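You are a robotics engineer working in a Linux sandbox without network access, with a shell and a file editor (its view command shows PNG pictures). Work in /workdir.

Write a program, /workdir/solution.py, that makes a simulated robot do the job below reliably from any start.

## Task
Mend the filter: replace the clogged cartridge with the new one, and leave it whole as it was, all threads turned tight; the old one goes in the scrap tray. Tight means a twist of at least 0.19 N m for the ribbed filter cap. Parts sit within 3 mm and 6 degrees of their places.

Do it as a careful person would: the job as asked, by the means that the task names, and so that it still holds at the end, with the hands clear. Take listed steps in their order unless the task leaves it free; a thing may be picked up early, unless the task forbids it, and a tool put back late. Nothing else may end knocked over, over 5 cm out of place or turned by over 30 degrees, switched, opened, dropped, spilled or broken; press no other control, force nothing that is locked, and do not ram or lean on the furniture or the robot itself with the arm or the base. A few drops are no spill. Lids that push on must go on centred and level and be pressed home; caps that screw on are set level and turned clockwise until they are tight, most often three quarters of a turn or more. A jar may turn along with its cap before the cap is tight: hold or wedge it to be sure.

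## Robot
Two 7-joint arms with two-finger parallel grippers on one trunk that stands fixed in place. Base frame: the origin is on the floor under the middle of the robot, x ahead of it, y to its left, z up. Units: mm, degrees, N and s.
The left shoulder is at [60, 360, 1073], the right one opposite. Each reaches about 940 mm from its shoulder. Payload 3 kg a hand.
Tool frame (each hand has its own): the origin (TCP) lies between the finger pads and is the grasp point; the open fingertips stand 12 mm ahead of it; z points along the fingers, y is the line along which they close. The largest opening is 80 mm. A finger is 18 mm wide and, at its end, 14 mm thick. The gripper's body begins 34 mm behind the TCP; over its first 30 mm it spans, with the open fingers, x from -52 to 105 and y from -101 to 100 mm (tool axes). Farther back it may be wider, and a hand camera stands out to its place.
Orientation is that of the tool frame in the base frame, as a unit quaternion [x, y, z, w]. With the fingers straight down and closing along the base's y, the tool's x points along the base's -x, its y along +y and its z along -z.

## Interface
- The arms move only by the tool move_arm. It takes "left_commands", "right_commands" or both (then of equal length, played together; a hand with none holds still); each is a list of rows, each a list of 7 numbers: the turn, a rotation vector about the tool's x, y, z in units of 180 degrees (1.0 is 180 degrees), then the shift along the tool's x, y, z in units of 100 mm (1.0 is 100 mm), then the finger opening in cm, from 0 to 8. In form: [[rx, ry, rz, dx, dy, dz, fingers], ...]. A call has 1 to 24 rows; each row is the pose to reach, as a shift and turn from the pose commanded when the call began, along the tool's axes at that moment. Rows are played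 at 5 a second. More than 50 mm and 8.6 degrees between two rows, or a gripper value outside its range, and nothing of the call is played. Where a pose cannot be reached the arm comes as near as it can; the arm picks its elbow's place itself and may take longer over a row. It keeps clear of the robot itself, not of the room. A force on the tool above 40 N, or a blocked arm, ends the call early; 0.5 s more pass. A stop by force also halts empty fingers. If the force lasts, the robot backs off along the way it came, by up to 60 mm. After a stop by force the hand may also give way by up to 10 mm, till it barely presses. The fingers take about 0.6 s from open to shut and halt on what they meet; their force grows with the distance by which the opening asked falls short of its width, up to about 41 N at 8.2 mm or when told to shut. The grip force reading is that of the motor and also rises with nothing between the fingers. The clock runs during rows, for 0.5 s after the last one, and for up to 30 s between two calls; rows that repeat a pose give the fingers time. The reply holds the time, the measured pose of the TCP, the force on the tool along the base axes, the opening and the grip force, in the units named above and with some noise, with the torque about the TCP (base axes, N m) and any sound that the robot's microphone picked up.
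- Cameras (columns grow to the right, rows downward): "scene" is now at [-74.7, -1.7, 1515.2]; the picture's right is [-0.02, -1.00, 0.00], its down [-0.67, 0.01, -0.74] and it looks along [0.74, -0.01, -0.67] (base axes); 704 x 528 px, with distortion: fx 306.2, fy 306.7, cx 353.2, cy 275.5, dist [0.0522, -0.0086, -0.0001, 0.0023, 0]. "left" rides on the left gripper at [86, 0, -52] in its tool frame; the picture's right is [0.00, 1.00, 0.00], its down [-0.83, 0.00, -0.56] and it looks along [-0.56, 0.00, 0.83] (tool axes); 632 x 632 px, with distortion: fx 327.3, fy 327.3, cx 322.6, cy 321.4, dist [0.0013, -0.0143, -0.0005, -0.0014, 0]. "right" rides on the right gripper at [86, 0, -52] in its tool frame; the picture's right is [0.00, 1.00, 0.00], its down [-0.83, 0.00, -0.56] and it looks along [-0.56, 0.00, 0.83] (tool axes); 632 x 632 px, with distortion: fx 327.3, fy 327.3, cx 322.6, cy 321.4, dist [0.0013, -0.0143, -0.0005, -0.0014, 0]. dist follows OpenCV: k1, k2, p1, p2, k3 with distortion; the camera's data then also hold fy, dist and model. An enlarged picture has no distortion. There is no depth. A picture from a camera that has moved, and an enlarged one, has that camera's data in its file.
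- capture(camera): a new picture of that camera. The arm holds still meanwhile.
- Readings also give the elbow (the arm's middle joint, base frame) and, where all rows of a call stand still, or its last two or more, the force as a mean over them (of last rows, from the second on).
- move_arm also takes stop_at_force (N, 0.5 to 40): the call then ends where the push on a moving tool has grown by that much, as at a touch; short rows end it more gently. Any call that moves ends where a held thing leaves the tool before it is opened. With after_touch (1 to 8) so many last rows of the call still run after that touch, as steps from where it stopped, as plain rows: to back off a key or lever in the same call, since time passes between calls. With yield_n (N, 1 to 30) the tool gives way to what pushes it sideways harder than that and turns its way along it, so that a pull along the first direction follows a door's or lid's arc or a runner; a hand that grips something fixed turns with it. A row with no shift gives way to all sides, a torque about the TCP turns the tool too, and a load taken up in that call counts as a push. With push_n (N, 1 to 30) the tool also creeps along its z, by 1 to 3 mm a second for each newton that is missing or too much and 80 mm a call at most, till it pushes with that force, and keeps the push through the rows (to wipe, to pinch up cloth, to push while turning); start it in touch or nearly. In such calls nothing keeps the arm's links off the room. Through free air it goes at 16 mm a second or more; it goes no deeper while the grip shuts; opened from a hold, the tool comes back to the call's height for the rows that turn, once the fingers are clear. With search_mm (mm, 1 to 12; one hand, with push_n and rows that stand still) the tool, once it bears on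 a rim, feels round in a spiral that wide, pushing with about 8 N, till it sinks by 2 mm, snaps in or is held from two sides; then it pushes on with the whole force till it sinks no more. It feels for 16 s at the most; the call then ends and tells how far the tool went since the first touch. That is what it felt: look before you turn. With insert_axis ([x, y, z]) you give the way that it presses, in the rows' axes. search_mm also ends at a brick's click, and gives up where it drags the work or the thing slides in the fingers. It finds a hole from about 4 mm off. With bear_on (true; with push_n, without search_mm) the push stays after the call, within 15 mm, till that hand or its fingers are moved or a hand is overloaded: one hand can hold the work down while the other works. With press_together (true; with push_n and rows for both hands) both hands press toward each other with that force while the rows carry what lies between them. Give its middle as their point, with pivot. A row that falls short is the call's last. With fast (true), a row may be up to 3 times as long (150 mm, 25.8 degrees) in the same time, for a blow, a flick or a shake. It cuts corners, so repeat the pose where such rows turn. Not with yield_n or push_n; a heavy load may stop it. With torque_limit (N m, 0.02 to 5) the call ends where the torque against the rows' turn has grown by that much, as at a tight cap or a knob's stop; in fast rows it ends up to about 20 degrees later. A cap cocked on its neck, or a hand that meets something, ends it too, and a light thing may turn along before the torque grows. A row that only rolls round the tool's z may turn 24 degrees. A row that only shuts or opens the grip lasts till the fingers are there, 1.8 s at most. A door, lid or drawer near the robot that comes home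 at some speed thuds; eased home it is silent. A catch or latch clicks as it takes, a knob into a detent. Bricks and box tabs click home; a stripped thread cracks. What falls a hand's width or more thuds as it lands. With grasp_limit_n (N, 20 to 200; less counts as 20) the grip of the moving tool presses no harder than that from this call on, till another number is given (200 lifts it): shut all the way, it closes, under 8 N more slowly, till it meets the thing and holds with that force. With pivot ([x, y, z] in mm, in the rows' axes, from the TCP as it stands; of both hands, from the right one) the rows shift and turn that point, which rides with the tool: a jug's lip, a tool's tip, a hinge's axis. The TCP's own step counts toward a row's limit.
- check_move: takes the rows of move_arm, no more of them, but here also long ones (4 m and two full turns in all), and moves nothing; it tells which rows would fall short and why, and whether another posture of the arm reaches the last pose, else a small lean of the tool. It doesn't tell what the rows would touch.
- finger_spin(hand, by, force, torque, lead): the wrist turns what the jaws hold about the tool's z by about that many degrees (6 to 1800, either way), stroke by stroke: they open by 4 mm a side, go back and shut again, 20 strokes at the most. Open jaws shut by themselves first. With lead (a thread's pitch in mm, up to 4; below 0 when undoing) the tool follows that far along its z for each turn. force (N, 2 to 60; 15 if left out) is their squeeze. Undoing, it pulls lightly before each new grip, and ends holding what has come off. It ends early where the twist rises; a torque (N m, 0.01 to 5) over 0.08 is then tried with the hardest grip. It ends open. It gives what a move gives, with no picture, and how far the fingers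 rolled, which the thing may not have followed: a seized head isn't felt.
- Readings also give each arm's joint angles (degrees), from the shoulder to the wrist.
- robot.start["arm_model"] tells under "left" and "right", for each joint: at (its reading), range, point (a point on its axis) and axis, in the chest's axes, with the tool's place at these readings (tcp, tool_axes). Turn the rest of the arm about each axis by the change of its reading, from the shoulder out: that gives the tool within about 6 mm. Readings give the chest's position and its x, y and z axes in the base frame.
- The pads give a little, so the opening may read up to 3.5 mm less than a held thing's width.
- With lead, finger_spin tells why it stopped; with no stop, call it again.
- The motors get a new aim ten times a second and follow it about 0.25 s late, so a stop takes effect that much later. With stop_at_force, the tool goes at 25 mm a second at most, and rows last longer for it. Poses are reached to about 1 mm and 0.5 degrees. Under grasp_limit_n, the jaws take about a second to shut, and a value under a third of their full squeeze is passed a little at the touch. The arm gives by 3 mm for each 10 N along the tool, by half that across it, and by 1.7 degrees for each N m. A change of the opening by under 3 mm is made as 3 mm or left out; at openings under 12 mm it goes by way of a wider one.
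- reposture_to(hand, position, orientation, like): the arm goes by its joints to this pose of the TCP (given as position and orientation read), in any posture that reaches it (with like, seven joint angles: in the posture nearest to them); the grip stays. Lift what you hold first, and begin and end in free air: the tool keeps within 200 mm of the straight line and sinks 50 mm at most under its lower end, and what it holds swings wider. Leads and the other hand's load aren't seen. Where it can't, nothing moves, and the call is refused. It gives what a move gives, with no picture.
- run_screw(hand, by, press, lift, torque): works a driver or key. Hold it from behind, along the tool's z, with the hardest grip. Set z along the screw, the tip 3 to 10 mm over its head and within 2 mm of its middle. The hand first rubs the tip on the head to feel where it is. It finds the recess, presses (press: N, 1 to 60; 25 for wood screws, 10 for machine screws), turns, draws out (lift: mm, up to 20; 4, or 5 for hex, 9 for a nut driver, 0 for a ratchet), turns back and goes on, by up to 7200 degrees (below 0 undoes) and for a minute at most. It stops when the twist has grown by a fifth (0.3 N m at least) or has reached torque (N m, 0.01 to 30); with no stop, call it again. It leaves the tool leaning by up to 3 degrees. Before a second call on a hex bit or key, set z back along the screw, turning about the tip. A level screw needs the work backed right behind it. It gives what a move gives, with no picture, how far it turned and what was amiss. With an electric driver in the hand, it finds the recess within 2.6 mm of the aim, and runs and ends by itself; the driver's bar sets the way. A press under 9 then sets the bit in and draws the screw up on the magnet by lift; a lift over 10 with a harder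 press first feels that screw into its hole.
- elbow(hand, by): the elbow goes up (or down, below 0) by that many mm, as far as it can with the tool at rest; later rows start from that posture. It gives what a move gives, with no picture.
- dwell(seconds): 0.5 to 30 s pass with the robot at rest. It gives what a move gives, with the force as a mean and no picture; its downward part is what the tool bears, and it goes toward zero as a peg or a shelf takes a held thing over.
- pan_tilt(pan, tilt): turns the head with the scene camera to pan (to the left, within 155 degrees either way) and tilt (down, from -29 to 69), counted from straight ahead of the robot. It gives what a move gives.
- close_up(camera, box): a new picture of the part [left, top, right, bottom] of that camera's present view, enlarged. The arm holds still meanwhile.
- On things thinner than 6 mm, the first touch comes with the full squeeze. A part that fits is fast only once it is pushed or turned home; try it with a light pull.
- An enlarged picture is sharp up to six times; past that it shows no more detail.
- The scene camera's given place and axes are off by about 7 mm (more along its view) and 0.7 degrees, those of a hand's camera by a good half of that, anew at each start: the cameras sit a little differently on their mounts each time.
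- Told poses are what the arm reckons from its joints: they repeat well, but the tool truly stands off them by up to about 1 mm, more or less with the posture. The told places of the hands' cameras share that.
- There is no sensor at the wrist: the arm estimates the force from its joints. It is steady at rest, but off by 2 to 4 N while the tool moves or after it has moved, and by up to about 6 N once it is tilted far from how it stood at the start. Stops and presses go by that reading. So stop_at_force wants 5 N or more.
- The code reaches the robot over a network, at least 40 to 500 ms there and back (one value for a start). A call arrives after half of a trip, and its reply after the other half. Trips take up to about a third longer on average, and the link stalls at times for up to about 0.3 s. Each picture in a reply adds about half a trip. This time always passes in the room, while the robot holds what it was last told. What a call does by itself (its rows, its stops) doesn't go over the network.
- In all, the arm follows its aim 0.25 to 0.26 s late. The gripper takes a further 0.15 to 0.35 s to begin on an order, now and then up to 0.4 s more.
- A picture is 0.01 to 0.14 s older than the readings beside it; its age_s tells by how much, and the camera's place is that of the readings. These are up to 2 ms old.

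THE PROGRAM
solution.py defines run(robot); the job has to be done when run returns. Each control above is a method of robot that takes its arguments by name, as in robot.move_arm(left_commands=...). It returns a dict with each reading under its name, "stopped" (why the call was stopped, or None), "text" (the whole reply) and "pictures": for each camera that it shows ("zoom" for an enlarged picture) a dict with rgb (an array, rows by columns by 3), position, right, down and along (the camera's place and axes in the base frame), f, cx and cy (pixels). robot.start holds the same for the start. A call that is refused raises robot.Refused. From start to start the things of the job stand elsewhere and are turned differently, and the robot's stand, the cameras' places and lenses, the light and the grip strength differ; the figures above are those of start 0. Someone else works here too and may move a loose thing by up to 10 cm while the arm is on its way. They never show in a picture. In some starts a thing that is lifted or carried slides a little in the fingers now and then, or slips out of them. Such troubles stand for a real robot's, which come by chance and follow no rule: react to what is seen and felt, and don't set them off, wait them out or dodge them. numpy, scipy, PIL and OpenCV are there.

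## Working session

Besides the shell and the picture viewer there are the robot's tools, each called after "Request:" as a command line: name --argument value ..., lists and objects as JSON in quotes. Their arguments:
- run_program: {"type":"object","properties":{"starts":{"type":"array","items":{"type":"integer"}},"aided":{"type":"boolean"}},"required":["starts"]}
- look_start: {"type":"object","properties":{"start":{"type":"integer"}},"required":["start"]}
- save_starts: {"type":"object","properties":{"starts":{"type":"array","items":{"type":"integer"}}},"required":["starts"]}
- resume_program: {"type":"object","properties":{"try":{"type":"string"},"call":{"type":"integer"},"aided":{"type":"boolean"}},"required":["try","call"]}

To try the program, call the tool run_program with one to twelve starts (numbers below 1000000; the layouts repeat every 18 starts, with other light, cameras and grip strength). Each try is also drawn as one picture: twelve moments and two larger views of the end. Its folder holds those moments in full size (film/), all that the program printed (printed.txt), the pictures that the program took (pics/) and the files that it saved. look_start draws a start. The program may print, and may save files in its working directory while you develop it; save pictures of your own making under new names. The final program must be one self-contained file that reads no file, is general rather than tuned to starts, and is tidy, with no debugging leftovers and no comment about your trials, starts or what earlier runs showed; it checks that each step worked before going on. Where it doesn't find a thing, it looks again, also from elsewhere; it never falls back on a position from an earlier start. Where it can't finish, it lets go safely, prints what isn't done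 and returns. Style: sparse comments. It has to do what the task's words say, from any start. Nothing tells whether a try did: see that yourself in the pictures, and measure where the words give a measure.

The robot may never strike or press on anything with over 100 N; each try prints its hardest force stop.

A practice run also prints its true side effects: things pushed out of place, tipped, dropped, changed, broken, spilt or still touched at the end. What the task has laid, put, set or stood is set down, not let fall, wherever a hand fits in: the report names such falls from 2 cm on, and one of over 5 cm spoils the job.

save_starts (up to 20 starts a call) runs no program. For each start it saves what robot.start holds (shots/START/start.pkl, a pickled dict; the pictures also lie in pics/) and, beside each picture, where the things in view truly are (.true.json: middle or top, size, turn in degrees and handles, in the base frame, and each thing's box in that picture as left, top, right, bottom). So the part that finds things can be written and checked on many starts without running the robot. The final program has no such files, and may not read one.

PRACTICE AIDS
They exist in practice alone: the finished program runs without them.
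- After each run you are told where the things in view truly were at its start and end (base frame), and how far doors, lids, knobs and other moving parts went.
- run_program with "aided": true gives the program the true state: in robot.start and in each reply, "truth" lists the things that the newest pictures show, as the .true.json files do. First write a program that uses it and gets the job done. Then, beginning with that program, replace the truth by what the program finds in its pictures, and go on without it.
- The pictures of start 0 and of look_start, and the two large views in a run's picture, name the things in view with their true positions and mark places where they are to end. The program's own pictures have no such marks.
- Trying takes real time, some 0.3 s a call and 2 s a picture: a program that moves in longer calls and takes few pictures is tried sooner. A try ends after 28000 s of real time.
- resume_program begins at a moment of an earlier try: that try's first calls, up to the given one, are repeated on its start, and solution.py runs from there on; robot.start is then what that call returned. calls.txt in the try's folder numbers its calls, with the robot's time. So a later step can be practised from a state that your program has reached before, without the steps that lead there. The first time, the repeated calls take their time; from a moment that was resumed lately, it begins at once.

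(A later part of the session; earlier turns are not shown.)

```bash
cd /workdir; cat dev/e_world.py
```

```text
# ---------------------------------------------------------------- the bench

# The lean of a cartridge that has one end on the tray's rim.
PROPPED = 66
CELL = 5.0
GRID = np.stack(np.meshgrid(np.arange(250, 1300, CELL), np.arange(-900, 900, CELL), indexing="ij"), -1)


def resting(shape, place, floor, lean=0.0, heading=0.0):
    """The shape with its middle over that place, lying on the floor at that lean."""
    axis = turn(UP * heading) @ turn([0, lean, 0]) @ UP
    r, h = shape.corners.T
    lowest = (h * axis[2] - r * norm(axis[:2])).min()
    return Part(shape, np.r_[place[:2] - axis[:2] * shape.height / 2, floor - lowest], axis)


def from_cylinder(points, foot, axis, radius, height):
    h = (points - foot) @ axis
    r = norm(points - foot - h[..., None] * axis, axis=-1)
    return from_box(np.stack([r - radius, abs(h - height / 2) - height / 2], -1))


def from_part(points, part):
    return from_cylinder(points, part.foot, part.axis, part.shape.radius, part.shape.height)


def from_box(beyond):
    return norm(np.maximum(beyond, 0), axis=-1) + np.minimum(beyond.max(-1), 0)


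def finger_points(opening):
    return np.array([(x, s * (opening / 2 + y + (0.8 * max(-z - 5, 0) if y else 0)), z) for s in (-1, 1)
                     for x in (-9, 0, 9) for y in (0, 7, 14) for z in (12, 4, -4, -12, -22, -32)])


PALM = np.array([(x, y, z) for x in np.linspace(-52, 105, 12) for z in (-34, -50, -66, -85)
                 for y in np.linspace(-1, 1, 15) * np.interp(x, [35, 105], [101, 26])]
                + [(65 * math.cos(a), 65 * math.sin(a), z) for a in np.arange(0, 6.2, 0.5)
                   for z in (-120, -160, -200, -240)])


class Slab(namedtuple("Slab", "origin axes")):
    """Something oblong on the table. size: half its length, half its width, and its height."""

    def local(self, points):
        return (points - self.origin) @ self.axes

    def covers(self, points, margin=0.0):
        return (abs(self.local(points))[..., :2] < self.size[:2] - margin).all(-1)

    def outline(self, eye):
        """The edges of the green table around it."""
        t, sides = np.linspace(-0.8, 0.8, 20)[:, None], np.r_[np.eye(3)[:2], -np.eye(3)[:2]]
        points = self.origin + np.vstack([self.size * (s + t * np.cross(UP, s)) for s in sides]) @ self.axes.T
        inward = -np.repeat(sides, len(t), 0) @ self.axes.T
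        points[:, 2] += self.size[2] * (((eye - points) * inward).sum(1) > 0)
        return Edges(points, inward, np.full(len(points), GREEN), np.ones(len(points), bool))

    def fitted(self, views, span, turns):
        """Itself shifted by up to span and turned by one of the angles, as it matches the views best."""
        shifts, tried = np.array(list(itertools.product(range(-span, span + 1), range(-span, span + 1), [0]))), []
        for degrees in turns:
            slab = self._replace(axes=turn(UP * degrees) @ self.axes)
            scores = sum(view.match(slab.outline(view.eye), shifts, 2) for view in views) - 0.002 * norm(shifts, axis=1)
            tried.append((scores.max(), slab._replace(origin=slab.origin + shifts[scores.argmax()])))
        return max(tried, key=lambda t: t[0])[1]


class Plate(Slab):
    size = np.array([80.0, 75.0, 10.0])

    def distance(self, points):
        return from_box(abs(self.local(points)) - self.size - (3, 3, 0))


class Tray(Slab):
    size, floor = np.array([100.0, 75.0, 35.0]), 4.0

    def distance(self, points):
        p = self.local(points)
        wall = abs(from_box(abs(p[..., :2]) - self.size[:2] + 2)) - 4
        return from_box(np.stack([wall, p[..., 2] - self.size[2]], -1))

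    def contains(self, points):
        return self.distance(points) < -1


class Card(Slab):
    """The leaflet, which leans back from its front edge. size: its depth, half its width, and its height."""
    size = np.array([134.0, 210.0, 265.0])

    def distance(self, points):
        p, (depth, width, height) = self.local(points), self.size
        face = p @ unit(np.array([-height, 0, depth]))
        return from_box(np.stack([face, abs(p[..., 1]) - width, p[..., 2] - height], -1)) - 5


class Bench:
    """Where things were last seen, and the room they leave."""

    def __init__(self):
        self.level = 740.0
        self.top = self.free = self.tray = self.card = self.plate = None
        self.sides = -np.inf, np.inf
        self.parts, self.last_seen, self.missing = {}, {}, set()

    def note(self, part):
        for shape, height in part.shape.members.items():
            self.parts[shape] = self.last_seen[shape] = part.carrying(shape, height)
            self.missing.discard(shape)
        return part

    def forget(self, part):
        for shape in part.shape.members:
            self.parts.pop(shape, None)

    def others(self, part):
        return [other for shape, other in self.parts.items() if shape not in part.shape.members]

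    def screens(self, part):
        """All that may hide some of the part."""
        return self.others(part) + ([self.tray] if self.tray else [])

    def whole(self, part):
        """The part together with all that stands on it."""
        shape = part.shape
        for other in self.others(part):
            if norm((other.middle - part.top)[:2]) < 28 and other.foot[2] > part.foot[2] + 20 and (
                    other.top[2] > part.top[2]):
                shape = shape.under(other.shape, (other.foot - part.foot) @ part.axis)
        return part._replace(shape=shape)

    def chart(self, view):
        pixels = view.project(np.dstack([GRID, np.full(GRID.shape[:2], self.level)]))
        green = np.uint8((sample(view.classes[..., GREEN].copy(), pixels) > 0.4) & view.shows(pixels))
        green = cv2.morphologyEx(cv2.medianBlur(green, 3), cv2.MORPH_OPEN, np.ones((3, 3), np.uint8))
        outline = max(cv2.findContours(green, cv2.RETR_EXTERNAL, cv2.CHAIN_APPROX_SIMPLE)[0], key=cv2.contourArea)
        top = cv2.fillConvexPoly(0 * green, cv2.convexHull(outline), 1)
        self.top, self.free = (cv2.distanceTransform(m, cv2.DIST_L2, 5) * CELL for m in (top, green & top))
        self.sides = np.percentile(GRID[top > 0, 1], (1, 99)) + (-70, 70)

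    def find_tray(self, view):
        floor = np.dstack([GRID, np.full(GRID.shape[:2], self.level + Tray.size[2] * 0.7)])
        pixels = view.project(floor)
        red = (sample(view.classes[..., RED].copy(), pixels) > 0.5) & view.shows(pixels) & (self.top > 0)
        red = cv2.morphologyEx(np.uint8(red), cv2.MORPH_OPEN, np.ones((2, 2), np.uint8))
        if red.sum() * CELL ** 2 < 1.5 * Tray.size[0] * Tray.size[1]:
            return False
        centre, size, heading = cv2.minAreaRect(np.float32(GRID[red > 0]))
        if abs(np.sort(size)[::-1] / 2 - Tray.size[:2] - 4).max() > 16:
            return False
        self.tray = Tray(np.r_[centre, self.level], turn(UP * (heading + 90 * (size[0] < size[1]))))
        return True

    def find_card(self, view):
        t = np.linspace(0, 1, 24)[:, None]
        corners = [Card.size * c for c in ([0, -1, 0], [0, 1, 0], [1, 1, 1], [1, -1, 1])]
        sides = [(corners[0], corners[1], -unit(Card.size * [1, 0, 1])),
                 (corners[1], corners[2], [0, 1, 0]), (corners[0], corners[3], [0, -1, 0])]
        points = np.vstack([a + t * (b - a) for a, b, _ in sides])
        normals = np.vstack([0 * t + n for _, _, n in sides])
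        places = GRID[::3, ::3][self.top[::3, ::3] > 100]
        places, headings, reach = np.c_[places, np.full(len(places), self.level)], np.arange(-45, 46, 5), 14
        for _ in range(2):
            tried = []
            for heading in headings:
                axes = turn(UP * heading)
                edges = Edges(points @ axes.T + places.mean(0), normals @ axes.T,
                              np.full(len(points), WHITE), np.ones(len(points), bool))
                scores = view.match(edges, places - places.mean(0), reach)
                tried.append((scores.max(), heading, places[scores.argmax()]))
            score, heading, place = max(tried, key=lambda t: t[0])
            places = place + [(x, y, 0) for x in range(-18, 19, 3) for y in range(-18, 19, 3)]
            headings, reach = heading + np.arange(-4, 5), 5
        if score > 0.35:
            self.card = Card(place, turn(UP * heading))

    def in_filter(self, part):
        return norm((part.middle - self.parts[BODY].foot)[:2]) < 28

    def in_tray(self, point, margin=0.0):
        return self.tray.covers(point, margin) if self.tray else np.zeros(point.shape[:-1], bool)

    def clearance(self, points, ignore=()):
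        """The least distance of the points from the table and from all else."""
        return np.minimum(points[..., 2].min(-1) - self.level + 4, self.distance(points, ignore))

    def distance(self, points, ignore=()):
        """The least distance of the points from what stands on the table and from a wall beside it."""
        gaps = [points[..., 1] - self.sides[0], self.sides[1] - points[..., 1]]
        for shape, part in self.parts.items():
            if shape not in ignore:
                gaps.append(from_part(points, part))
            if shape is BODY:
                gaps.append(from_cylinder(points, part.foot, UP, 62, 38))
            # A missing part may hang on the filter.
            if shape is BODY and self.missing:
                gaps.append(from_cylinder(points, part.top, UP, 62, 95))
        gaps += [slab.distance(points) for slab in (self.tray, self.card, self.plate) if slab]
        return np.min(gaps, axis=0).min(-1)

    def room_for(self, part):
        """Whether no other known thing takes up the part's place."""
        others = [] if BODY in part.shape.members else self.others(part)
        return (all(from_part(part.middle, other) > 0 for other in others)
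                and (not self.card or self.card.distance(part.middle) > -20))

    def from_edge(self, point):
        return self.top[tuple(np.clip((point[:2] - GRID[0, 0]) // CELL, 0, np.add(self.top.shape, -1)).astype(int))]

    def free_places(self, near):
        """Places on the bare table, well away from its edge, the nearest first."""
        places, room = GRID[::6, ::6], np.minimum(self.top[::6, ::6] - 30, self.free[::6, ::6] + 15)
        cost = norm(places - near[:2], axis=-1) - 2 * np.minimum(room, 110)
        return places[room > 60][np.argsort(cost[room > 60])]

    def spot(self, view, shape, near=None, leans=None):
        """The best matches, as (merit, part), of the shape resting on the table in this view."""
        places = GRID[self.top > 0]
        if near is not None:
            places = places[norm(places - near[:2], axis=1) < 150]
        if shape is STOPPER:
            places = np.vstack([places + step for step in itertools.product((0, CELL / 2), repeat=2)])
        places = np.c_[places, np.zeros(len(places))]
        places[:, 2] = Tray.floor * self.in_tray(places)
        if self.plate and BODY not in shape.members:
            places[self.plate.covers(places), 2] = Plate.size[2]
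        others = self.screens(Part(shape, None, None))
        tint = view.classes[..., shape.pieces[0][0]].copy()
        hits = []
        cartridge = shape in (NEW, OLD)
        for lean in leans or shape.leans + (PROPPED,) * bool(cartridge and self.tray):
            span = 1 if lean % 180 == 0 else 180 if cartridge and lean == 90 else 360
            for heading in np.arange(0, span, min(1100 / shape.height, 20)):
                part = resting(shape, np.zeros(2), self.level, lean, heading)
                shifts = places
                if lean == PROPPED:
                    shifts = places[self.in_tray(places + part.foot) != self.in_tray(places + part.top, 4)]
                for height in (0.25, 0.8) if shape.height > 120 else (0.3, 0.5, 0.7):
                    pixels = view.project(part.point(height * shape.height) + shifts)
                    i, j = np.clip(pixels + 0.5, 0, view.size - 1).astype(int).T
                    keep = view.shows(pixels) & ((tint[j, i] > 0.3) | (height == 0.25))
                    shifts = shifts[keep]
                squares = shifts[:, 0] // 80 * 100 + shifts[:, 1] // 80
                for square in np.unique(squares):
                    group = shifts[squares == square]
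                    here = part.shifted(group.mean(0))
                    scores = view.match(view.edges(here, spacing=5), group - group.mean(0), min(shape.height / 15, 4))
                    hits.append((scores.max(), part.shifted(group[scores.argmax()])))
        found = []
        for score, part in sorted(hits, key=lambda h: -h[0]):
            twins = [p for _, p in found if norm(p.middle - part.middle) < 30]
            if score < 0.3 or len(found) >= 6:
                break
            alike = [p for p in twins if abs(p.lean - part.lean) < 15]
            if (len(alike) < 2 and all(angle(p.axis, part.axis) > 50 for p in alike)
                    and (near is not None or len(twins) < 3) and view.has_in_sight(part, others)):
                lean = 8 if part.lean % 180 > 1 else 0.1
                part = fit([view], part, others, (8, 8, 2, lean, lean), (5, 3, 2))
                if self.room_for(part):
                    found.append((merit(view, part, others, 1.5), part))
        return sorted(found, key=lambda f: -f[0])
```

```bash
cd /workdir; sed -n 1,280p dev/f_hands.py
```

```text
# ---------------------------------------------------------------- finding and handling

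# Grades of merit.
FAINT, SEEN, CLEAR, SURE = 0.3, 0.42, 0.54, 0.6
# Views of a thing: the hand's extra tilt, its roll and its distance.
TWO_SIDES = ((0, -80, 55), (0, 0, 70))
ALL_ROUND = ((0, 0, 70), (0, 55, 45), (0, -105, 45), (25, -30, 40), (42, 0, 35))
# Sideways shifts to try, in the tool's axes, when a part does not go into its seat.
NUDGES = ((0, 0), (0, 0), (1.3, 0), (-1.3, 0), (0, 1.3), (0, -1.3), (2.6, 0), (-2.6, 0))
REST = np.array([420.0, 340.0, 1120.0])
Find = namedtuple("Find", "merit part views")
Plan = namedtuple("Plan", "arm grip part axes goal goal_axes")


def grip_on(shape, height, slant, skew=0):
    """The shape in the tool's axes, gripped at that height with the fingers at that slant to its axis."""
    axis = UP @ pointing(0, slant) @ turn(UP * skew)
    return Part(shape, -height * axis, axis)


def grips_on(shape, lean, for_seat):
    """All ways to grip the shape as it rests at that lean, the straightest first."""
    for slant in sorted(range(-170, 181, 10), key=lambda s: abs(s - 2) + 25 * (s < 0)):
        tips = 12 * math.cos(math.radians(slant)) + 9 * abs(math.sin(math.radians(slant)))
        if for_seat and abs(slant) > 70:
            continue
        if shape is CAP:
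            yield grip_on(shape, 50 if abs(slant) <= 90 else 16, slant)
        elif shape is STOPPER:
            yield grip_on(shape, 13.5 + tips if for_seat else 11, slant)
        elif abs(slant) <= 110:
            yield grip_on(shape, 85 + max(tips, 9), slant)
    if shape is STOPPER and not for_seat:
        for tilt, skew in itertools.product((0, 15, -15), range(0, 360, 10)):
            yield grip_on(shape, 11, lean + tilt, skew)


def width_at(grip):
    """The least and the most that the fingers' opening may read in that grip."""
    if grip.shape is not STOPPER:
        return 2 * grip.shape.radius - 4.2, 2 * grip.shape.radius + 2.8
    return (11.5, 18.5) if -grip.foot @ grip.axis > 15 else (18.5, 35.5)


def opening_for(grip):
    return min(width_at(grip)[1] + (12 if grip.shape is STOPPER else 18.5), 80)


def give_of(part, sideways, up):
    lean = 0.01 if BODY in part.shape.members else 2 if part.lean < 15 else 8
    return sideways, sideways, up, lean, lean


class Worker:
    """Finds, takes and sets down parts with either arm."""

    def __init__(self, robot):
        self.robot = robot
        self.right, self.left = self.arms = Arm(robot, "right"), Arm(robot, "left")
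        self.head = Camera("scene")
        self.bench = Bench()
        self.busy = self.right
        self.unplaced = set()

    def reaches(self, arm, position, axes):
        """Whether the arm gets there, clear of the things and of the other hand at rest."""
        joints, wrist = arm.solve(position, axes), position - WRIST * axes[:, 2]
        return (joints is not None and self.bench.clearance(arm.forearm(joints)) > 82
                and norm((wrist - REST * arm.mirror * [1, -1, 1])[:2]) > 230)

    def travel(self, arm, position, axes):
        """Goes to a pose, over whatever stands in the way."""
        lean, roll = arm.way(position, axes)
        hull = np.vstack([PALM, finger_points(arm.width)] + ([arm.held.surface()] if arm.held else []))
        t = np.linspace(0, 1, 22)[:, None]
        turning = arm.aim[1] @ turn(lean * t) @ turn(UP * roll * t)
        far = norm((position - arm.position)[:2]) > 80
        margin = 30 if arm.held else 20 if far else 10
        for height in np.arange(min(position[2], arm.position[2]), 1200, 10):
            start, end = (np.r_[p[:2], max(p[2], height)] for p in (arm.aim[0], position))
            line = start + t * (end - start)
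            swept = hull @ turning.transpose(0, 2, 1) + line[:, None]
            # Long ways also pass over the height of a cartridge, wherever it may stand by now.
            if self.bench.clearance(swept).min() > margin and (
                    not far or swept[..., 2].min() > self.bench.level + 105 + margin):
                break
        # On a straight way the wrist may wind itself up, and the elbow swings out if the hand tilts sideways.
        joints = arm.solve(position, axes)
        if (joints is not None and abs(joints[4] - arm.joints[4]) > 32
                or not arm.can_follow([*zip(line, turning), (position, axes)])):
            return self.swing_over(arm, position, axes)
        if start[2] > arm.aim[0][2] + 3:
            arm.move(start)
        arm.move(end, axes)
        if abs(arm.joints[2]) > 35 and self.bench.clearance(arm.forearm(arm.joints) + position - end - UP * 125) < 82:
            self.swing_over(arm, position, axes)
        elif end[2] > position[2]:
            arm.move(position, axes)

    def way_up(self, arm, position, axes):
        """The highest place in reach over the position, and the nearest one high above everything."""
        top = np.r_[position[:2], max(position[2], self.bench.level + 320)]
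        return [next((place for place in np.linspace(top, last, 12) if arm.solve(place, axes) is not None), last)
                for last in (position, (top + arm.shoulder) / 2)]

    def swing_over(self, arm, position, axes):
        """Goes to a pose by a change of posture high above everything."""
        log("REPOSTURE", None, arm.joints)
        for place in self.way_up(arm, *arm.aim):
            (arm.move if arm.can_follow([(place, arm.aim[1])]) else arm.reposture)(place, arm.aim[1])
        over, high = self.way_up(arm, position, axes)
        try:
            arm.reposture(high, axes)
        except self.robot.Refused:
            log("VIA", None, arm.joints)
            arm.reposture((arm.position + high) / 2 + UP * 40, pointing(arm.bearing(high)))
            arm.reposture(high, axes)
        arm.move(over, axes)
        arm.move(position, axes)

    def rest(self, arm):
        """Draws the arm back in line with its shoulder, so that the elbow does not swing out."""
        middle, ahead, back = (REST + [(240, -220, 0), (240, 0, 0), (0, 0, 0)]) * arm.mirror
        if norm(arm.position - back) > 20:
            self.busy = arm
            for place in (middle, ahead) if arm.joints[5] < 15 else (ahead,):
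                self.travel(arm, place, pointing(0))
                arm.reposture(*arm.aim)
            arm.move(back)

    def use(self, arm):
        self.rest(self.left if arm is self.right else self.right)
        self.busy = arm

    def by_nearness(self, *parts):
        return sorted(self.arms, key=lambda arm: max(norm(part.middle - arm.shoulder) for part in parts))

    def stretch(self, point):
        return min(norm(point[:2] - arm.shoulder[:2]) for arm in self.arms)

    def overviews(self):
        """Pictures from the head: as it stands, then turned to other directions."""
        for arm in self.arms:
            self.rest(arm)
        for direction in (None, (20, 45), (-20, 45), (0, 42)):
            if direction:
                self.robot.pan_tilt(pan=direction[0], tilt=direction[1])
            yield View(self.head, self.robot.capture(camera="scene")["pictures"]["scene"])

    def view_of(self, arm, part, tilt=0, roll=0, distance=70):
        """A picture of the part from the arm's camera, if the arm gets near enough."""
        top = part.middle + UP * abs(part.axis[2]) * part.shape.height / 2
        hull = np.vstack([PALM, finger_points(80)])
        for extra, rise in itertools.product((0, 10, 20, 30, 45), (0, 30, 60, 90, 130)):
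            axes = pointing(arm.bearing(top), min(tilt + extra, 50)) @ turn(UP * roll * arm.wrist_sense)
            position = top - axes[:, 2] * distance + UP * rise
            if (position[2] > self.bench.level + 130 and self.bench.clearance(position + hull @ axes.T) > 10
                    and self.reaches(arm, position, axes)):
                self.use(arm)
                self.travel(arm, position, axes)
                return arm.look()

    def study(self, arm, guess, stances=TWO_SIDES):
        """Measures a part near the guess from several sides. Returns None if it is not there."""
        others = self.bench.screens(guess)
        for _ in range(3):
            first = self.view_of(arm, guess, *stances[0])
            if first is None:
                return None
            part = fit([first], slide([first], guess, 32, others), others, give_of(guess, 4, 1))
            hits = [(merit(first, part, others, 2) * self.bench.room_for(part), part)]
            if hits[0][0] < SURE or part.lean > 15 or guess.shape in self.unplaced:
                hits += self.bench.spot(first, guess.shape, guess.middle)
            score, part = max(hits, key=lambda hit: hit[0])
            log("first", part, [h[0] for h in hits], first)
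            if score < SEEN:
                return None
            if norm(part.middle - guess.middle) < 40:
                break
            guess = part
        views = [first, *filter(None, (self.view_of(arm, part, *stance) for stance in stances[1:]))]
        if self.bench.in_tray(part.middle, -60):
            self.bench.tray = self.bench.tray.fitted(views, 15, sorted(range(-4, 5), key=abs))
            others = self.bench.screens(guess)
        if stances is ALL_ROUND:
            parts = [fit(views, part, others, give_of(part, 10, 10), (6, 5, 4, 3, 2, 1, 0.7), arm.camera)]
        else:
            parts = [fit(views, hit, others, give_of(hit, 5, 1 if len(hits) > 1 else 3), (5, 3, 2, 1, 0.7))
                     for s, hit in hits if s > score - 0.2 and norm(hit.middle - part.middle) < 40]
        part = max(parts, key=lambda p: likeness(views, p, others))
        merits = [merit(view, part, others) for view in views]
        log("study", part, merits, *views)
        if np.mean(merits) > SEEN and min(merits) > FAINT:
            return Find(np.mean(merits), part, views)

    def sightings(self, shape):
        """Places where the shape may be: as the head sees the table, then as the hands do."""
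        bench, whole = self.bench, next(self.overviews())
        table = whole.project(np.pad(GRID[bench.top > 0], ((0, 0), (0, 1)), constant_values=bench.level))
        (left, top), (right, bottom) = np.clip([table.min(0) - (10, 40), table.max(0) + 10], 0, whole.size - 1)
        hits, width = [], (right - left) * 0.4
        for x in np.linspace(left, right - width, 3):
            zoom = self.robot.close_up(camera="scene", box=[int(n) for n in (x, top, x + width, bottom)])
            hits += bench.spot(View(self.head, zoom["pictures"]["zoom"]), shape)
        tried = []
        for score, part in sorted(hits, key=lambda hit: -hit[0]):
            log("sighted", part, score)
            if score > SEEN and len(tried) < 3 and all(norm(part.middle - p) > 40 for p in tried):
                tried.append(part.middle)
                yield part
        for y, x in itertools.product((350, 100, -150, -400), (580, 820)):
            mark = resting(CAP, np.array([x, y]), bench.level + 40)
            view = self.view_of(self.by_nearness(mark)[0], mark, 0, 0, 130)
            hits = bench.spot(view, shape) if view else []
            yield from (part for score, part in hits[:1] if score > SEEN + 0.08)

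    def find(self, shape):
        """Finds a loose part, beginning where it was last seen."""
        bench = self.bench
        known = [bench.last_seen[shape]] if shape in bench.last_seen else []
        finds = []
        for guess in itertools.chain([bench.whole(known[0])] if shape in bench.parts else known, self.sightings(shape)):
            finds += filter(None, [self.study(self.by_nearness(guess)[0], guess)])
            if finds and finds[-1].merit > CLEAR:
                break
            if not finds:
                bench.forget(guess)
        if not finds:
            raise Trouble(f"the {shape.name} is nowhere to be seen")
        best = max(finds, key=lambda found: found.merit)
        bench.note(best.part)
        return best

    def still_there(self, view, part, others, within=3, least=SEEN):
        seen = fit([view], part, others, (2, 2, 0.3, 0.5, 0.5), (2, 1, 0.7))
        log("there", seen, [merit(view, seen, others), *(seen.foot - part.foot)], view)
        if merit(view, seen, others) >= least and norm(seen.middle - part.middle) <= within:
            return seen
        if view.has_in_sight(part, others):
            raise Trouble(f"the {part.shape.name} has moved")
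        return part

    def stances(self, grip, part):
        """The hand's outline, and the tool axes with which it holds the part there from above, clear of the table."""
        hull = np.vstack([PALM, finger_points(opening_for(grip)), finger_points(width_at(grip)[0])]) - grip.foot
        options = turn(np.arange(-180, 180, 15)[:, None] * part.axis) @ frame(part.axis) @ frame(grip.axis).T
        lowest = part.foot[2] + (options[:, 2] @ hull.T).min(1)
        return hull, options[(options[:, 2, 2] < -0.2) & (lowest > self.bench.level)]

    def fitting_axes(self, arm, grip, part, margin):
        """Tool axes with which the arm can hold the part at that place, and well above it."""
        bench = self.bench
        ignore, above = set(part.shape.members) | set(grip.shape.members), 140
        if bench.in_filter(part):
            ignore, above = ignore | set(bench.whole(bench.parts[BODY]).shape.members), 120
        hull, options = self.stances(grip, part)
        easy = pointing(arm.bearing(part.middle), 10)
        for axes in options[np.argsort(-np.einsum("nij,ij->n", options, easy))]:
            if bench.clearance(part.foot + hull @ axes.T, ignore) > margin and all(
                    self.reaches(arm, part.foot - axes @ grip.foot + UP * up, axes) for up in (0, above)):
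                return axes

    def plan(self, part, goals, for_seat):
        """An arm and a grip that take the part from where it is to one of the goals, which all lean alike."""
        shape = next(iter(part.shape.members))
        parts = [part, part.flipped()] if shape in (NEW, OLD) and part.lean > 45 else [part]
        grips = [g for g in grips_on(shape, part.lean, for_seat) if goals and len(self.stances(g, goals[0])[1])]
        for margin, grip, arm, part in itertools.product((12, 3), grips, self.by_nearness(part, *goals[:1]), parts):
            axes = self.fitting_axes(arm, grip, part, margin)
            for goal in goals if axes is not None else ():
                goal_axes = self.fitting_axes(arm, grip, goal, margin)
                if goal_axes is not None:
                    return Plan(arm, grip, part, axes, goal, goal_axes)

    def parking(self, shape, lean, near, room):
        """The shape at that lean on free places within easy reach, the roomy ones first."""
        bench, places = self.bench, []
        free = [place for place in bench.free_places(near) if self.stretch(place) < 790][:250]
        for (least, count), place in itertools.product(((room, 6), (50, 12), (30, 16)), free):
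            if len(places) < count and all(norm(place - other) > 55 for other in places) and bench.distance(
```

```bash
cd /workdir; sed -n 280,530p dev/f_hands.py
```

```text
            if len(places) < count and all(norm(place - other) > 55 for other in places) and bench.distance(
                    resting(CAP, place, bench.level + 10).surface(), shape.members) > least:
                places.append(place)
        # A part whose top points at the robot is the easiest to stand up.
        headings = sorted(range(0, 360, 45), key=lambda h: abs(h - 180) + 60 * np.random.rand()) if lean % 180 else [0]
        return [resting(shape, place, bench.level, lean, heading) for place in places for heading in headings]

    def reach_for(self, arm, grip, part, axes):
        """Brings the open fingers round the part."""
        position, axes = pose_for(grip, part, axes)
        self.use(arm)
        arm.opening = opening_for(grip)
        self.travel(arm, position + 45 * unit(UP - axes[2, 1] * axes[:, 1]), axes)
        self.still_there(arm.look(), part, self.bench.screens(part))
        if arm.move(position, axes, step=5, stop_at_force=9) and norm(arm.position - position) > 5:
            raise Trouble(f"something is in the way of the {part.shape.name}")

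    def close_on(self, arm, grip, limit=200):
        arm.jaws(0, grasp_limit_n=limit)
        log("closed", None, arm.width)
        least, most = width_at(grip)
        if not least < arm.width < most:
            raise Trouble(f"the fingers missed the {grip.shape.name}")

    def lift(self, arm, grip, part, height):
        self.bench.forget(part)
        self.unplaced |= set(part.shape.members)
        start = arm.aim[0]
        for spare in (2, 1, 0):
            arm.hold(part)
            arm.held_width = arm.width
            if all(arm.move(start + UP * 12, step=2, stop_at_force=10) for _ in range(2)):
                self.release(arm)
                raise Trouble(f"the {part.shape.name} is stuck")
            if arm.width > arm.held_width - 0.35 or not spare:
                break
            # The opening shrinks when a part slides toward the fingertips: grip it afresh.
            log("SLID", None, [arm.held_width, arm.width])
            arm.move(start, step=2, stop_at_force=6)
            arm.jaws(opening_for(grip))
            arm.move(start)
            self.close_on(arm, grip)
        arm.move(start + UP * height)

    def pick(self, plan):
        arm, grip, part = plan[:3]
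        self.reach_for(arm, grip, part, plan.axes)
        if len(part.shape.members) > 1:
            # The stopper's flange is as wide as the cartridge: keep the pads below it, as the filter's neck allows.
            arm.jaws(40)
            arm.rise(-8, 1.5, stop_at_force=6)
            arm.rise(0.7)
        self.close_on(arm, grip)
        clear = self.bench.level + (160 if part.shape.height > 100 else 185) - part.foot[2]
        self.lift(arm, grip, part, clear if self.bench.in_filter(part) else 30)

    def review(self, arm):
        """Looks how the held part sits in the fingers now."""
        view = arm.look()
        score, load = follow([view], arm.load, self.bench.screens(arm.held), 16, arm.axes.T[::2])
        log("held", load, [score, *(load.foot - arm.load.foot)], view)
        if score < FAINT:
            raise Trouble(f"the {load.shape.name} sits badly in the fingers")
        arm.hold(load)
        return view

    def lower(self, arm, goal):
        """Lowers the load till it touches. Returns by how much it then stands above the goal."""
        above = (arm.load.foot - goal.foot)[2]
        if above < 12 or not arm.rise(6 - above, 5, stop_at_force=7):
            arm.rise((goal.foot - arm.load.foot)[2] - 8, 1.5, stop_at_force=6)
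        log("lowered", arm.load, (arm.load.foot - goal.foot))
        return (arm.load.foot - goal.foot)[2]

    def release(self, arm):
        part = self.bench.note(arm.load)
        self.unplaced -= set(part.shape.members)
        arm.jaws(arm.width + 22)
        arm.rise(50)
        return part

    def seat(self, arm, goal, axes, base, height):
        """Puts the load into its seat on the base, lining the two up from that height."""
        self.travel(arm, *pose_for(arm.held, goal.shifted(UP * (height + 25)), axes))
        self.review(arm)
        for nudge in NUDGES:
            arm.move(*pose_for(arm.held, goal.shifted(UP * height), axes), step=12)
            for _ in range(3):
                seen = self.still_there(self.review(arm), base, self.bench.screens(base) + [arm.load], least=FAINT)
                aim = goal.shifted((seen.top - base.top + unit(axes.T[:2] * [1, 1, 0]).T @ nudge) * [1, 1, 0])
                position, axes = pose_for(arm.held, aim.shifted(UP * height), axes)
                off = norm(position - arm.position)
                arm.move(position, axes)
                if off < 2.5:
                    break
            if abs(self.lower(arm, goal)) < 4:
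                return self.release(arm)
            arm.rise(height - (arm.load.foot - goal.foot)[2])
        raise Trouble(f"the {goal.shape.name} does not go into its seat")

    def bare(self, view, goal, load):
        """Whether the view shows nothing but table or tray at the goal, as far as it shows the goal."""
        a = np.arange(0, 6.2, 0.3)
        ring = np.column_stack([np.cos(a), np.sin(a), 0 * a])
        floor = np.r_[goal.middle[:2], self.bench.level] + np.vstack([ring * r for r in (12, 28, 44)])
        rays = floor[:, None] + np.linspace(0, 1, 80)[:, None] * (view.eye - floor)[:, None]
        pixels = view.project(floor)
        seen = view.shows(pixels) & ~(load.contains(rays) | view.in_hand(rays)).any(1)
        colour = RED if self.bench.in_tray(goal.middle) else GREEN
        share = (sample(view.classes[..., colour].copy(), pixels)[seen] > 0.3).sum()
        log("bare", None, [share, seen.sum()])
        return share >= 0.75 * seen.sum() or seen.sum() < 15

    def set_down(self, arm, goal, axes):
        """Sets the load down on the table or in the tray."""
        self.travel(arm, *pose_for(arm.held, goal.shifted(UP * 125), axes))
        if not self.bare(self.review(arm), goal, arm.load):
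            raise Trouble(f"the place for the {goal.shape.name} is not free")
        for _ in range(3):
            arm.move(*pose_for(arm.held, goal.shifted(UP * 25), axes))
            self.review(arm)
            arm.move(*pose_for(arm.held, goal.shifted(UP * 20), axes))
            if abs(self.lower(arm, goal)) < 6:
                return self.release(arm)
        raise Trouble(f"the {goal.shape.name} does not come down where it should")

    def park(self, arm, near):
        """Sets the load down on a free place."""
        shape = arm.held.shape
        for margin, lean in itertools.product((20, 4), shape.leans[:2]):
            for goal in self.parking(shape, lean, near, 60):
                axes = self.fitting_axes(arm, arm.held, goal, margin)
                if axes is not None:
                    return self.set_down(arm, goal, axes)
        raise Trouble(f"there is no room for the {shape.name}")

    def stopover(self, part):
        """A plan that puts the part where there is room, and closer to upright if it can."""
        for lean in (37, 60, 120, 140, 180) if part.shape is STOPPER else part.shape.leans:
            goals = [goal for goal in self.parking(part.shape, lean, np.array([520, part.middle[1] / 2]), 100)
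                     if abs(lean - part.lean) > 15 or norm(goal.middle - part.middle) > 60]
            plan = self.plan(part, goals, False)
            if plan:
                return plan

    def carry_out(self, plan):
        self.pick(plan)
        self.set_down(plan.arm, plan.goal, plan.goal_axes)

    def ways_out(self, part):
        """Shifts that give the part more room or bring it nearer: the best first, the oblique ones last."""
        bench, across = self.bench, frame(part.axis)[:, 1]

        def room(shift):
            return bench.distance(part.surface() + shift, part.shape.members)

        def ease(shift):
            return min(room(shift), 120) - max(self.stretch(part.middle + shift) - 760, 0) - 0.1 * norm(shift)

        for first in (0, 45):
            ways = [turn(UP * a) @ across * length for a in range(first, 360, 90) for length in (50, 130)]
            for way in sorted(ways, key=ease, reverse=True):
                path = np.linspace(0 * way, way, 7)
                if (ease(way) > ease(path[0]) + 10 and min(map(room, path)) > min(room(path[0]), 0) - 8
                        and bench.from_edge(part.middle + way) > min(bench.from_edge(part.middle) - 20, 90)
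                        and len(set(bench.in_tray(part.middle + path))) == 1):
                    yield way

    def pushing_poses(self, arm, part, way):
        """(start, end, axes) with which the shut fingertips push the part along that way."""
        bench, fingers, top = self.bench, finger_points(0), part.surface()[:, 2].max()
        # With no room behind the part, the fingertips wedge it forward as they come down.
        for (gap, margin), tilt, yaw, roll, depth in itertools.product(
                ((10, 5), (-6, -4)), (0, 15, 25, 35, 50), (0, -35, 35), range(0, 360, 30), (0.8, 0.55, 0.3)):
            axes = pointing(arm.bearing(part.middle) + yaw, tilt) @ turn(UP * roll)
            height = top - depth * (top - bench.level) - (fingers @ axes[2]).min()
            line = np.r_[(part.middle - 12 * axes[:, 2])[:2], height] - np.arange(110, 0, -2)[:, None] * unit(way)
            touches = line[part.contains(line[:, None] + fingers @ axes.T).any(1)]
            if len(touches) and from_part(touches[0] + PALM @ axes.T, part).min() > 2:
                start, end = touches[0] - gap * unit(way), touches[0] + way
                path = np.vstack([start + UP * 40, np.linspace(start, end, 6)])[:, None]
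                if (bench.clearance(path + fingers @ axes.T, part.shape.members).min() > margin
                        and bench.clearance(path + PALM @ axes.T, part.shape.members).min() > 6
                        and all(self.reaches(arm, position, axes) for position in (start, start + UP * 60, end))):
                    yield start, end, axes

    def push_clear(self, part):
        """Pushes a part that no grip fits toward a better place. Returns whether it could."""
        for way, arm in itertools.product(self.ways_out(part), self.by_nearness(part)):
            for start, end, axes in self.pushing_poses(arm, part, way):
                log("push", part, [*way, *axes[:, 2]])
                self.use(arm)
                arm.opening = 1.0
                self.travel(arm, start + UP * 60, axes)
                self.still_there(arm.look(), part, self.bench.screens(part), least=FAINT)
                self.unplaced |= set(part.shape.members)
                arm.move(start, step=3, stop_at_force=7)
                arm.move(end + UP * (arm.aim[0] - start)[2], step=4, stop_at_force=10)
                self.bench.note(part.shifted(way + (arm.aim[0] - end) * [1, 1, 0]))
                arm.move(arm.aim[0] - 6 * unit(way) + UP * 70, step=10)
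                arm.jaws(80)
                return True
        return False

    def fetch(self, part, goals):
        """Takes the part so that it can be put at one of the goals; first turns it or makes room, if need be."""
        bench, shape, cleared = self.bench, next(iter(part.shape.members)), set()
        for _ in range(6):
            plan = self.plan(part, goals, goals[0].lean < 45) or self.plan(part, goals[1:], False)
            if plan:
                self.pick(plan)
                return plan
            neighbours = (self.find(other.shape).part for other in bench.others(part) if other.shape not in cleared
                          and not bench.in_filter(other) and norm((other.middle - part.middle)[:2]) < 150)
            plan = next(filter(None, map(self.stopover, itertools.chain([part], neighbours))), None)
            if plan:
                self.carry_out(plan)
                cleared |= set(plan.part.shape.members)
            elif not self.push_clear(part):
                break
            part = self.find(shape).part
        raise Trouble(f"the {part.shape.name} cannot be gripped where it is")

    def let_go(self):
        """After a trouble: frees the busy hand and raises it."""
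        arm, bench = self.busy, self.bench
        if arm.held:
            try:
                arm.rise(max(bench.level + 190 - arm.load.surface()[:, 2].min(), 1))
                self.park(arm, arm.position)
                return
            except (Trouble, self.robot.Refused) as trouble:
                print(f"Trouble: {trouble}.")
        if arm.opening == 0:
            arm.jaws(0)
            # Whatever is still between the fingers is brought down before they open.
            if arm.width > 8:
                arm.rise(bench.level + 10 - arm.position[2], 4, stop_at_force=7)
        bench.missing = self.unplaced - set(bench.parts)
        for shape in bench.missing:
            bench.last_seen[shape] = resting(shape, arm.position, bench.level)
        arm.jaws(max(arm.opening, arm.width + 15 * (arm.opening == 0), 30))
        arm.rise(min(max(bench.level + 220 - arm.position[2], 5), 150))
```

```bash
cd /workdir; cat dev/g_job.py; cat dev/z_dev.py; cat dev/build.sh
```

```text
# ---------------------------------------------------------------- the job

STROKE = 150.0
LEAD = PITCH * STROKE / 360
# The arm's torque reading wanders by some 0.15 N m, so the cap is turned well past the 0.19 N m asked.
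FIRM_TWIST = 0.45
TRIES = 7


class Job(Worker):
    def __init__(self, robot):
        super().__init__(robot)
        self.surveyed = self.tight = self.checked = False

    @property
    def body(self):
        return self.bench.parts[BODY]

    def inside(self, shape):
        return shape in self.bench.parts and shape in self.bench.whole(self.body).shape.members

    def gap(self, shape):
        """How high a part stands above its seat."""
        return (self.bench.parts[shape].foot - self.body.foot)[2] - SEATS[shape]

    def home(self, shape, play=0.0):
        return (self.inside(shape) and shape not in self.unplaced and self.bench.parts[shape].lean < 5
                and self.gap(shape) < 3.5 + play)

    def scrapped(self):
        old = self.bench.parts.get(OLD)
        return bool(old and self.bench.in_tray(old.middle, 15) and old.surface()[:, 2].min() < self.bench.level + 15)

    def survey(self):
        """Finds the things, and learns on the filter how the cameras sit."""
        bench = self.bench
        for view in self.overviews():
            bench.chart(view)
            bench.find_card(view)
            hits = bench.spot(view, CLOSED)
            if hits and hits[0][0] > SEEN:
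                break
        else:
            raise Trouble("the filter is nowhere to be seen")
        closed = bench.note(hits[0][1])
        for arm in self.arms:
            found = self.study(arm, closed, ALL_ROUND)
            if not found:
                raise Trouble("the filter is not where it seemed to be")
            closed = bench.note(found.part)
        bench.level = closed.foot[2]
        bench.note(closed._replace(shape=CLOSED.under(OLD, SEATS[OLD]).under(STOPPER, SEATS[STOPPER])))
        view = next(self.overviews())
        for _, seen in bench.spot(view, CLOSED, closed.middle)[:1]:
            turned = swing(unit(seen.middle - view.eye), unit(closed.middle - view.eye))
            self.head.error[3:] += turned @ view.told_axes * (norm(turned) < 3)
        log("cameras", None, [*self.left.camera.error, *self.right.camera.error, *self.head.error[3:]])
        bench.chart(view)
        bench.find_card(view)
        bench.find_tray(view)
        for score, new in bench.spot(view, NEW, leans=(0,))[:1]:
            log("new", new, score, view)
            if score > SEEN:
                bench.note(new)
        self.surveyed = True

    def seated(self, views, guess, play, least=SEEN):
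        """Notes the part if the views show it up to that far from the guess."""
        directions = np.eye(3) if guess.shape is STOPPER else UP[None]
        score, part = follow(views, guess, self.bench.screens(guess), play, directions)
        log("seated", part, [score, *(part.foot - guess.foot)], *views)
        if score >= least:
            return self.bench.note(part)

    def cocked_cap(self, views):
        """Notes the cap if it hangs askew on the filter."""
        others = self.bench.screens(Part(CAP, None, None))
        guesses = (Part(CAP, self.body.point(height), turn(UP * heading) @ turn([0, lean, 0]) @ UP)
                   for height, lean, heading in itertools.product((135, 155), (15, 35), range(0, 360, 30)))
        caps = (fit(views, guess, others, (8, 8, 8, 12, 12), (9, 6, 4, 2, 1)) for guess in guesses)
        cap = max(caps, key=lambda cap: mean_merit(views, cap, others))
        log("cocked", cap, mean_merit(views, cap, others), *views)
        if mean_merit(views, cap, others) > SURE:
            return self.bench.note(cap)

    def inspect(self, arm):
        """Measures the filter, and sees what it holds."""
        bench = self.bench
        whole = bench.whole(self.body)
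        loosely_capped = whole._replace(shape=BODY.under(CAP, SEATS[CAP] + THREAD))
        for guess in itertools.chain((whole, self.body, loosely_capped), self.sightings(whole.shape)):
            found = self.study(arm, guess)
            if found:
                break
        else:
            raise Trouble("the filter is nowhere to be seen")
        whole, views = bench.note(found.part._replace(shape=whole.shape)), found.views
        bench.plate = Plate(whole.foot, np.eye(3)).fitted(views, 0, range(0, 180, 2))
        cartridges = [shape for shape in (OLD, NEW) if shape in whole.shape.members] or (OLD, NEW)
        for shape in (CAP, STOPPER, *cartridges):
            if shape in whole.shape.members or shape not in bench.parts:
                bench.parts.pop(shape, None)
                guess = self.body.carrying(shape, SEATS[shape] + THREAD * 0.7 * (shape is CAP))
                # Under the stopper a cartridge hardly shows, but there has to be one.
                covered = shape in cartridges and self.inside(STOPPER)
                seen = self.seated(views, guess, *((0, 0) if covered else (12,)))
                if shape is CAP and CAP in self.unplaced:
                    seen = seen or self.cocked_cap(views)
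                if seen and shape is not STOPPER:
                    break

    def locate(self, shape):
        """A part with what stands on it, whether in the filter or loose."""
        bench = self.bench
        if self.inside(shape):
            return bench.whole(bench.parts[shape])
        if shape is STOPPER and OLD in bench.parts and not self.inside(OLD):
            if STOPPER not in bench.parts or STOPPER in bench.whole(bench.parts[OLD]).shape.members:
                _, old, views = self.find(OLD)
                bench.parts.pop(STOPPER, None)
                for end in (old, old.flipped()) if old.lean > 45 else (old,):
                    if self.seated(views, end.carrying(STOPPER, SEATS[STOPPER] - SEATS[OLD]), 10 * (old.lean < 45)):
                        return bench.parts[STOPPER]
        return self.find(shape).part

    def find_dropped_parts(self):
        for shape in SEATS:
            if shape in self.bench.missing:
                self.locate(shape)

    def straddle_cap(self):
        """Brings a hand straight down round the cap. Returns the arm and the grip."""
        cap, grip = self.bench.parts[CAP]._replace(axis=UP), grip_on(CAP, 48, 0)
        for arm in self.arms:
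            axes = pointing(arm.bearing(cap.foot))
            if arm.solve(cap.top + UP * 60, axes) is not None:
                self.reach_for(arm, grip, cap, axes)
                return arm, grip
        raise Trouble("the cap is out of reach")

    def regrip(self, arm, grip, stroke, limit=200):
        """Opens, turns the wrist back for that stroke and grips the cap again."""
        if arm.opening == 0:
            arm.jaws(opening_for(grip))
        arm.roll((arm.model["range"][6].mean() - arm.joints[6]) * arm.wrist_sense - stroke / 2, rate=22)
        self.close_on(arm, grip, limit)

    def stroke(self, arm, degrees, rate, **options):
        """Turns the cap, following its thread."""
        before = arm.aim[0]
        stopped = arm.roll(degrees, PITCH * degrees / 360, rate, **options)
        if not stopped:
            gap = np.clip(self.gap(CAP) + (arm.aim[0] - before)[2], 0, THREAD)
            self.bench.note(self.bench.parts[CAP].shifted(UP * (gap - self.gap(CAP))))
        return stopped

    def pulls_free(self, arm):
        """Tries the cap with a light pull."""
        before = arm.position[2]
        arm.rise(4, 2)
        log("pull", None, arm.position[2] - before)
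        if arm.position[2] - before > 2.6:
            return True
        arm.rise(-4 - LEAD / 2)
        return False

    def take_cap_off(self):
        self.tight = False
        plan = self.bench.parts[CAP].lean > 10 and self.stopover(self.bench.parts[CAP])
        if plan:
            return self.carry_out(plan)
        loose = CAP in self.unplaced or self.gap(CAP) > THREAD - 2.5
        thread = -1 if loose else THREAD + 0.5 - max(self.gap(CAP), 0)
        arm, grip = self.straddle_cap()
        self.regrip(arm, grip, -STROKE)
        for count in range(14):
            if thread < 0 and self.pulls_free(arm):
                break
            if count:
                self.regrip(arm, grip, -STROKE)
            self.stroke(arm, -STROKE, 18, torque_limit=FIRM_TWIST if thread < PITCH else 3)
            thread -= LEAD
        else:
            raise Trouble("the cap does not come off")
        self.lift(arm, grip, self.bench.parts[CAP].shifted(UP * 4), 80)
        self.park(arm, self.body.foot + arm.mirror * [0, 120, 0])

    def find_tray(self):
        if not any(self.bench.find_tray(view) for view in self.overviews()):
            raise Trouble("the tray is nowhere to be seen")

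    def scrap_old(self):
        old, tray = self.locate(OLD), self.bench.tray
        heading = math.degrees(math.atan2(tray.axes[1, 0], tray.axes[0, 0]))
        goals = [resting(old.shape, tray.origin, self.bench.level + Tray.floor, lean, heading + turned)
                 for lean, turned in ((0, 0), (90, 0), (90, 180))]
        goals = goals[1:] if old.lean > 45 else goals[:1]
        # One that has fallen into the tray is laid there afresh only if a hand fits in.
        if self.scrapped() and not self.plan(old, goals, False):
            return self.unplaced.discard(OLD)
        plan = self.fetch(old, goals)
        old = self.set_down(plan.arm, plan.goal, plan.goal_axes)
        try:
            self.still_there(plan.arm.look(), old, self.bench.screens(old), 6)
        except Trouble:
            self.find(OLD)

    def insert_new(self):
        goal = self.body.carrying(NEW, SEATS[NEW])
        plan = self.fetch(self.locate(NEW), [goal])
        self.seat(plan.arm, goal, plan.goal_axes, self.body, 94)

    def insert_stopper(self):
        new = self.bench.parts[NEW]
        goal = new.carrying(STOPPER, SEATS[STOPPER] - SEATS[NEW])
        plan = self.fetch(self.locate(STOPPER), [goal])
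        self.seat(plan.arm, goal, plan.goal_axes, new, 16)

    def put_cap_on(self):
        goal = self.body.carrying(CAP, SEATS[CAP] + THREAD)
        plan = self.fetch(self.locate(CAP), [goal])
        self.seat(plan.arm, goal, plan.goal_axes, self.bench.whole(self.body), 64)

    def tighten(self):
        arm, grip = self.straddle_cap()
        free = []
        for count in range(12):
            self.regrip(arm, grip, STROKE, 25)
            if count == 0:
                arm.rise(-1)
            for _ in range(1 if self.gap(CAP) > LEAD + 1 else 3):
                far = self.gap(CAP) > LEAD + 1
                free.append(arm.twist)
                stopped = self.stroke(arm, STROKE if far else STROKE / 3, 15 if far else 3, torque_limit=FIRM_TWIST)
                log("stroke", None, [self.gap(CAP), arm.joints[6], free[-1], arm.twist, bool(stopped)])
                for _ in range(12 if stopped else 0):
                    arm.roll(2)
                    twist = arm.twist - np.median(free)
                    log("twist", None, twist)
                    if twist > FIRM_TWIST:
                        arm.jaws(opening_for(grip))
                        arm.rise(50)
                        self.tight = True
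                        return
                if far or stopped:
                    break
        self.unplaced.add(CAP)
        raise Trouble("the cap does not get tight")

    def check(self):
        self.find_tray()
        self.find(OLD)
        self.checked = True

    def undone(self):
        """The steps still to do, in their order, with the arm that looks at the filter before each."""
        if not self.surveyed:
            return [(self.survey, None)]
        filled = self.home(NEW) and self.home(STOPPER)
        cocked = CAP in self.unplaced or (self.tight and not self.home(CAP))
        return [(step, arm) for step, arm, needed in (
            (self.find_dropped_parts, self.right, self.bench.missing),
            (self.take_cap_off, self.right, self.inside(CAP) and (cocked or not filled)),
            (self.scrap_old, self.left, self.inside(OLD)),
            (self.insert_new, self.right, not self.home(NEW)),
            (self.insert_stopper, self.left, not self.home(STOPPER)),
            (self.put_cap_on, self.right, not self.home(CAP, THREAD + 1)),
            (self.tighten, self.right, not self.tight),
            (self.scrap_old, self.left, not self.inside(OLD) and (OLD in self.unplaced or not self.scrapped())),
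            (self.check, self.right, not self.checked)) if needed]

    def advance(self):
        step, arm = self.undone()[0]
        if step == self.scrap_old:
            self.find_tray()
        if arm:
            self.inspect(arm)
        if step == self.undone()[0][0]:
            log(step.__name__.upper(), None)
            step()

    def attempt(self, action, *arguments):
        try:
            action(*arguments)
            return True
        except (Trouble, self.robot.Refused) as trouble:
            print(f"Trouble: {trouble}.")
            return False

    def work(self):
        tries = Counter()
        while self.undone() and tries[self.undone()[0]] < TRIES:
            tries[self.undone()[0]] += 1
            if not self.attempt(self.advance):
                any(self.attempt(self.let_go) for _ in range(3))
        for arm in self.arms:
            self.attempt(self.rest, arm)


def run(robot):
    job = Job(robot)
    job.work()
    undone = [step.__name__.replace("_", " ") for step, _ in job.undone()]
    print(f"Not done: {', '.join(undone)}." if undone else "The filter is mended.")


# ---- development wrapper
import pickle, time, traceback
np.set_printoptions(precision=2, suppress=True, linewidth=200)
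TRUE_NAMES = {NEW: 'cartridge', OLD: 'clogged cartridge', CAP: 'ribbed filter cap', STOPPER: 'cartridge stopper', BODY: 'washer filter body'}
DEV = dict(truth={}, n=0, clock=0, calls=[], views=[], hook=None)
class Spy:
    def __init__(s, robot):
        s._r = robot; s.start = robot.start; s.Refused = robot.Refused; s._see('start', {}, robot.start); DEV['n'] = 0
    def _see(s, name, kw, r):
        DEV['n'] += 1; DEV['clock'] = r.get('clock', DEV['clock'])
        for t in r.get('truth', []):
            if 'centre' in t: DEV['truth'][t['name']] = (DEV['n'], t)
        c = dict(r)
        if 'pictures' in c: c['pictures'] = {k: {a: b for a, b in p.items() if a != 'rgb'} for k, p in c['pictures'].items()}
        DEV['calls'].append((name, kw, c))
        if r.get('stopped'): print('      stop:', r['stopped'][:200])
        ex = {k: v for k, v in r.items() if not k.startswith(('left_', 'right_', 'chest', 'head', 'text', 'truth', 'pictures', 'clock', 'stopped', 'arm_model', 'taken', 'left joints', 'right joints'))}
        ex = {k: v for k, v in ex.items() if not k.startswith(('stops so far', 'hardest press')) and 'times; it has' not in k and 'every row' not in k}
        if ex: print('extra', ex) if 'heard' not in ex else OUT.append('      heard %s %s' % (DEV['n'], ex))
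    def __getattr__(s, name):
        def call(**kw):
            r = getattr(s._r, name)(**kw); s._see(name, kw, r); return r
        return call
_View_init = View.__init__
def _init(self, camera, picture, jaws=None):
    _View_init(self, camera, picture, jaws); self.n = DEV['n']
View.__init__ = _init
def log(tag, part, values=None, *views):
    s = '%3d %4.0fs %-7s' % (DEV['n'], DEV['clock'], tag)
    if part is not None:
        kind = next(iter(part.shape.members)); m = part.point(kind.height / 2)
        s += ' %s%s %s %.0f*' % (kind.name[:7], '+' * (len(part.shape.members) - 1), m.round(0), part.lean)
        n, t = DEV['truth'].get(TRUE_NAMES[kind], (0, None))
        if t:
            s += ' err %s %s*%s' % ((m - t['centre']).round(1), t['tilt'], '' if n == DEV['n'] else ' (@%d)' % n)
        for v in views:
            DEV['views'].append((tag, v.n, v.camera.name, v.camera.error.copy(), v.jaws, [(k.name, h) for k, h in part.shape.members.items()], part.foot, part.axis))
    OUT.append(s + ' ' + ('' if values is None else str(np.array(values, float).round(2))))
OUT = []
_print = print
def print(*a):
    s = ' '.join(map(str, a)); OUT.append(s)
    if not s.startswith(('      stop: stopped in row', '==')) or 'as much as was asked' not in s and 'torque grew' not in s and not s.startswith('=='):
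        _print('[%d %.0fs]' % (DEV['n'], DEV['clock']), s[:260] if 'Traceback' not in s else s[-900:])
_run = run
def run(robot):
    t = time.process_time()
    try:
        _run(Spy(robot))
    except Exception:
        print(traceback.format_exc())
    import resource; print('cpu %.0f' % (time.process_time() - t), 'clock', DEV['clock'], 'MB', resource.getrusage(0).ru_maxrss // 1024)
    open('log.txt', 'w').write('\n'.join(OUT) + '\n')
    pickle.dump(dict(calls=DEV['calls'], views=DEV['views']), open('rec.pkl', 'wb'))
#!/bin/sh
# build.sh [dev|final]
cd /workdir/dev
if [ "$1" = final ]; then
  cat a_head.py b_shapes.py c_vision.py d_arm.py e_world.py f_hands.py g_job.py | python3 strip.py > ../solution.py
else
  cat a_head.py b_shapes.py c_vision.py d_arm.py e_world.py f_hands.py g_job.py z_dev.py $2 > ../solution.py
fi
python3 -m py_compile ../solution.py && wc -l ../solution.py
```

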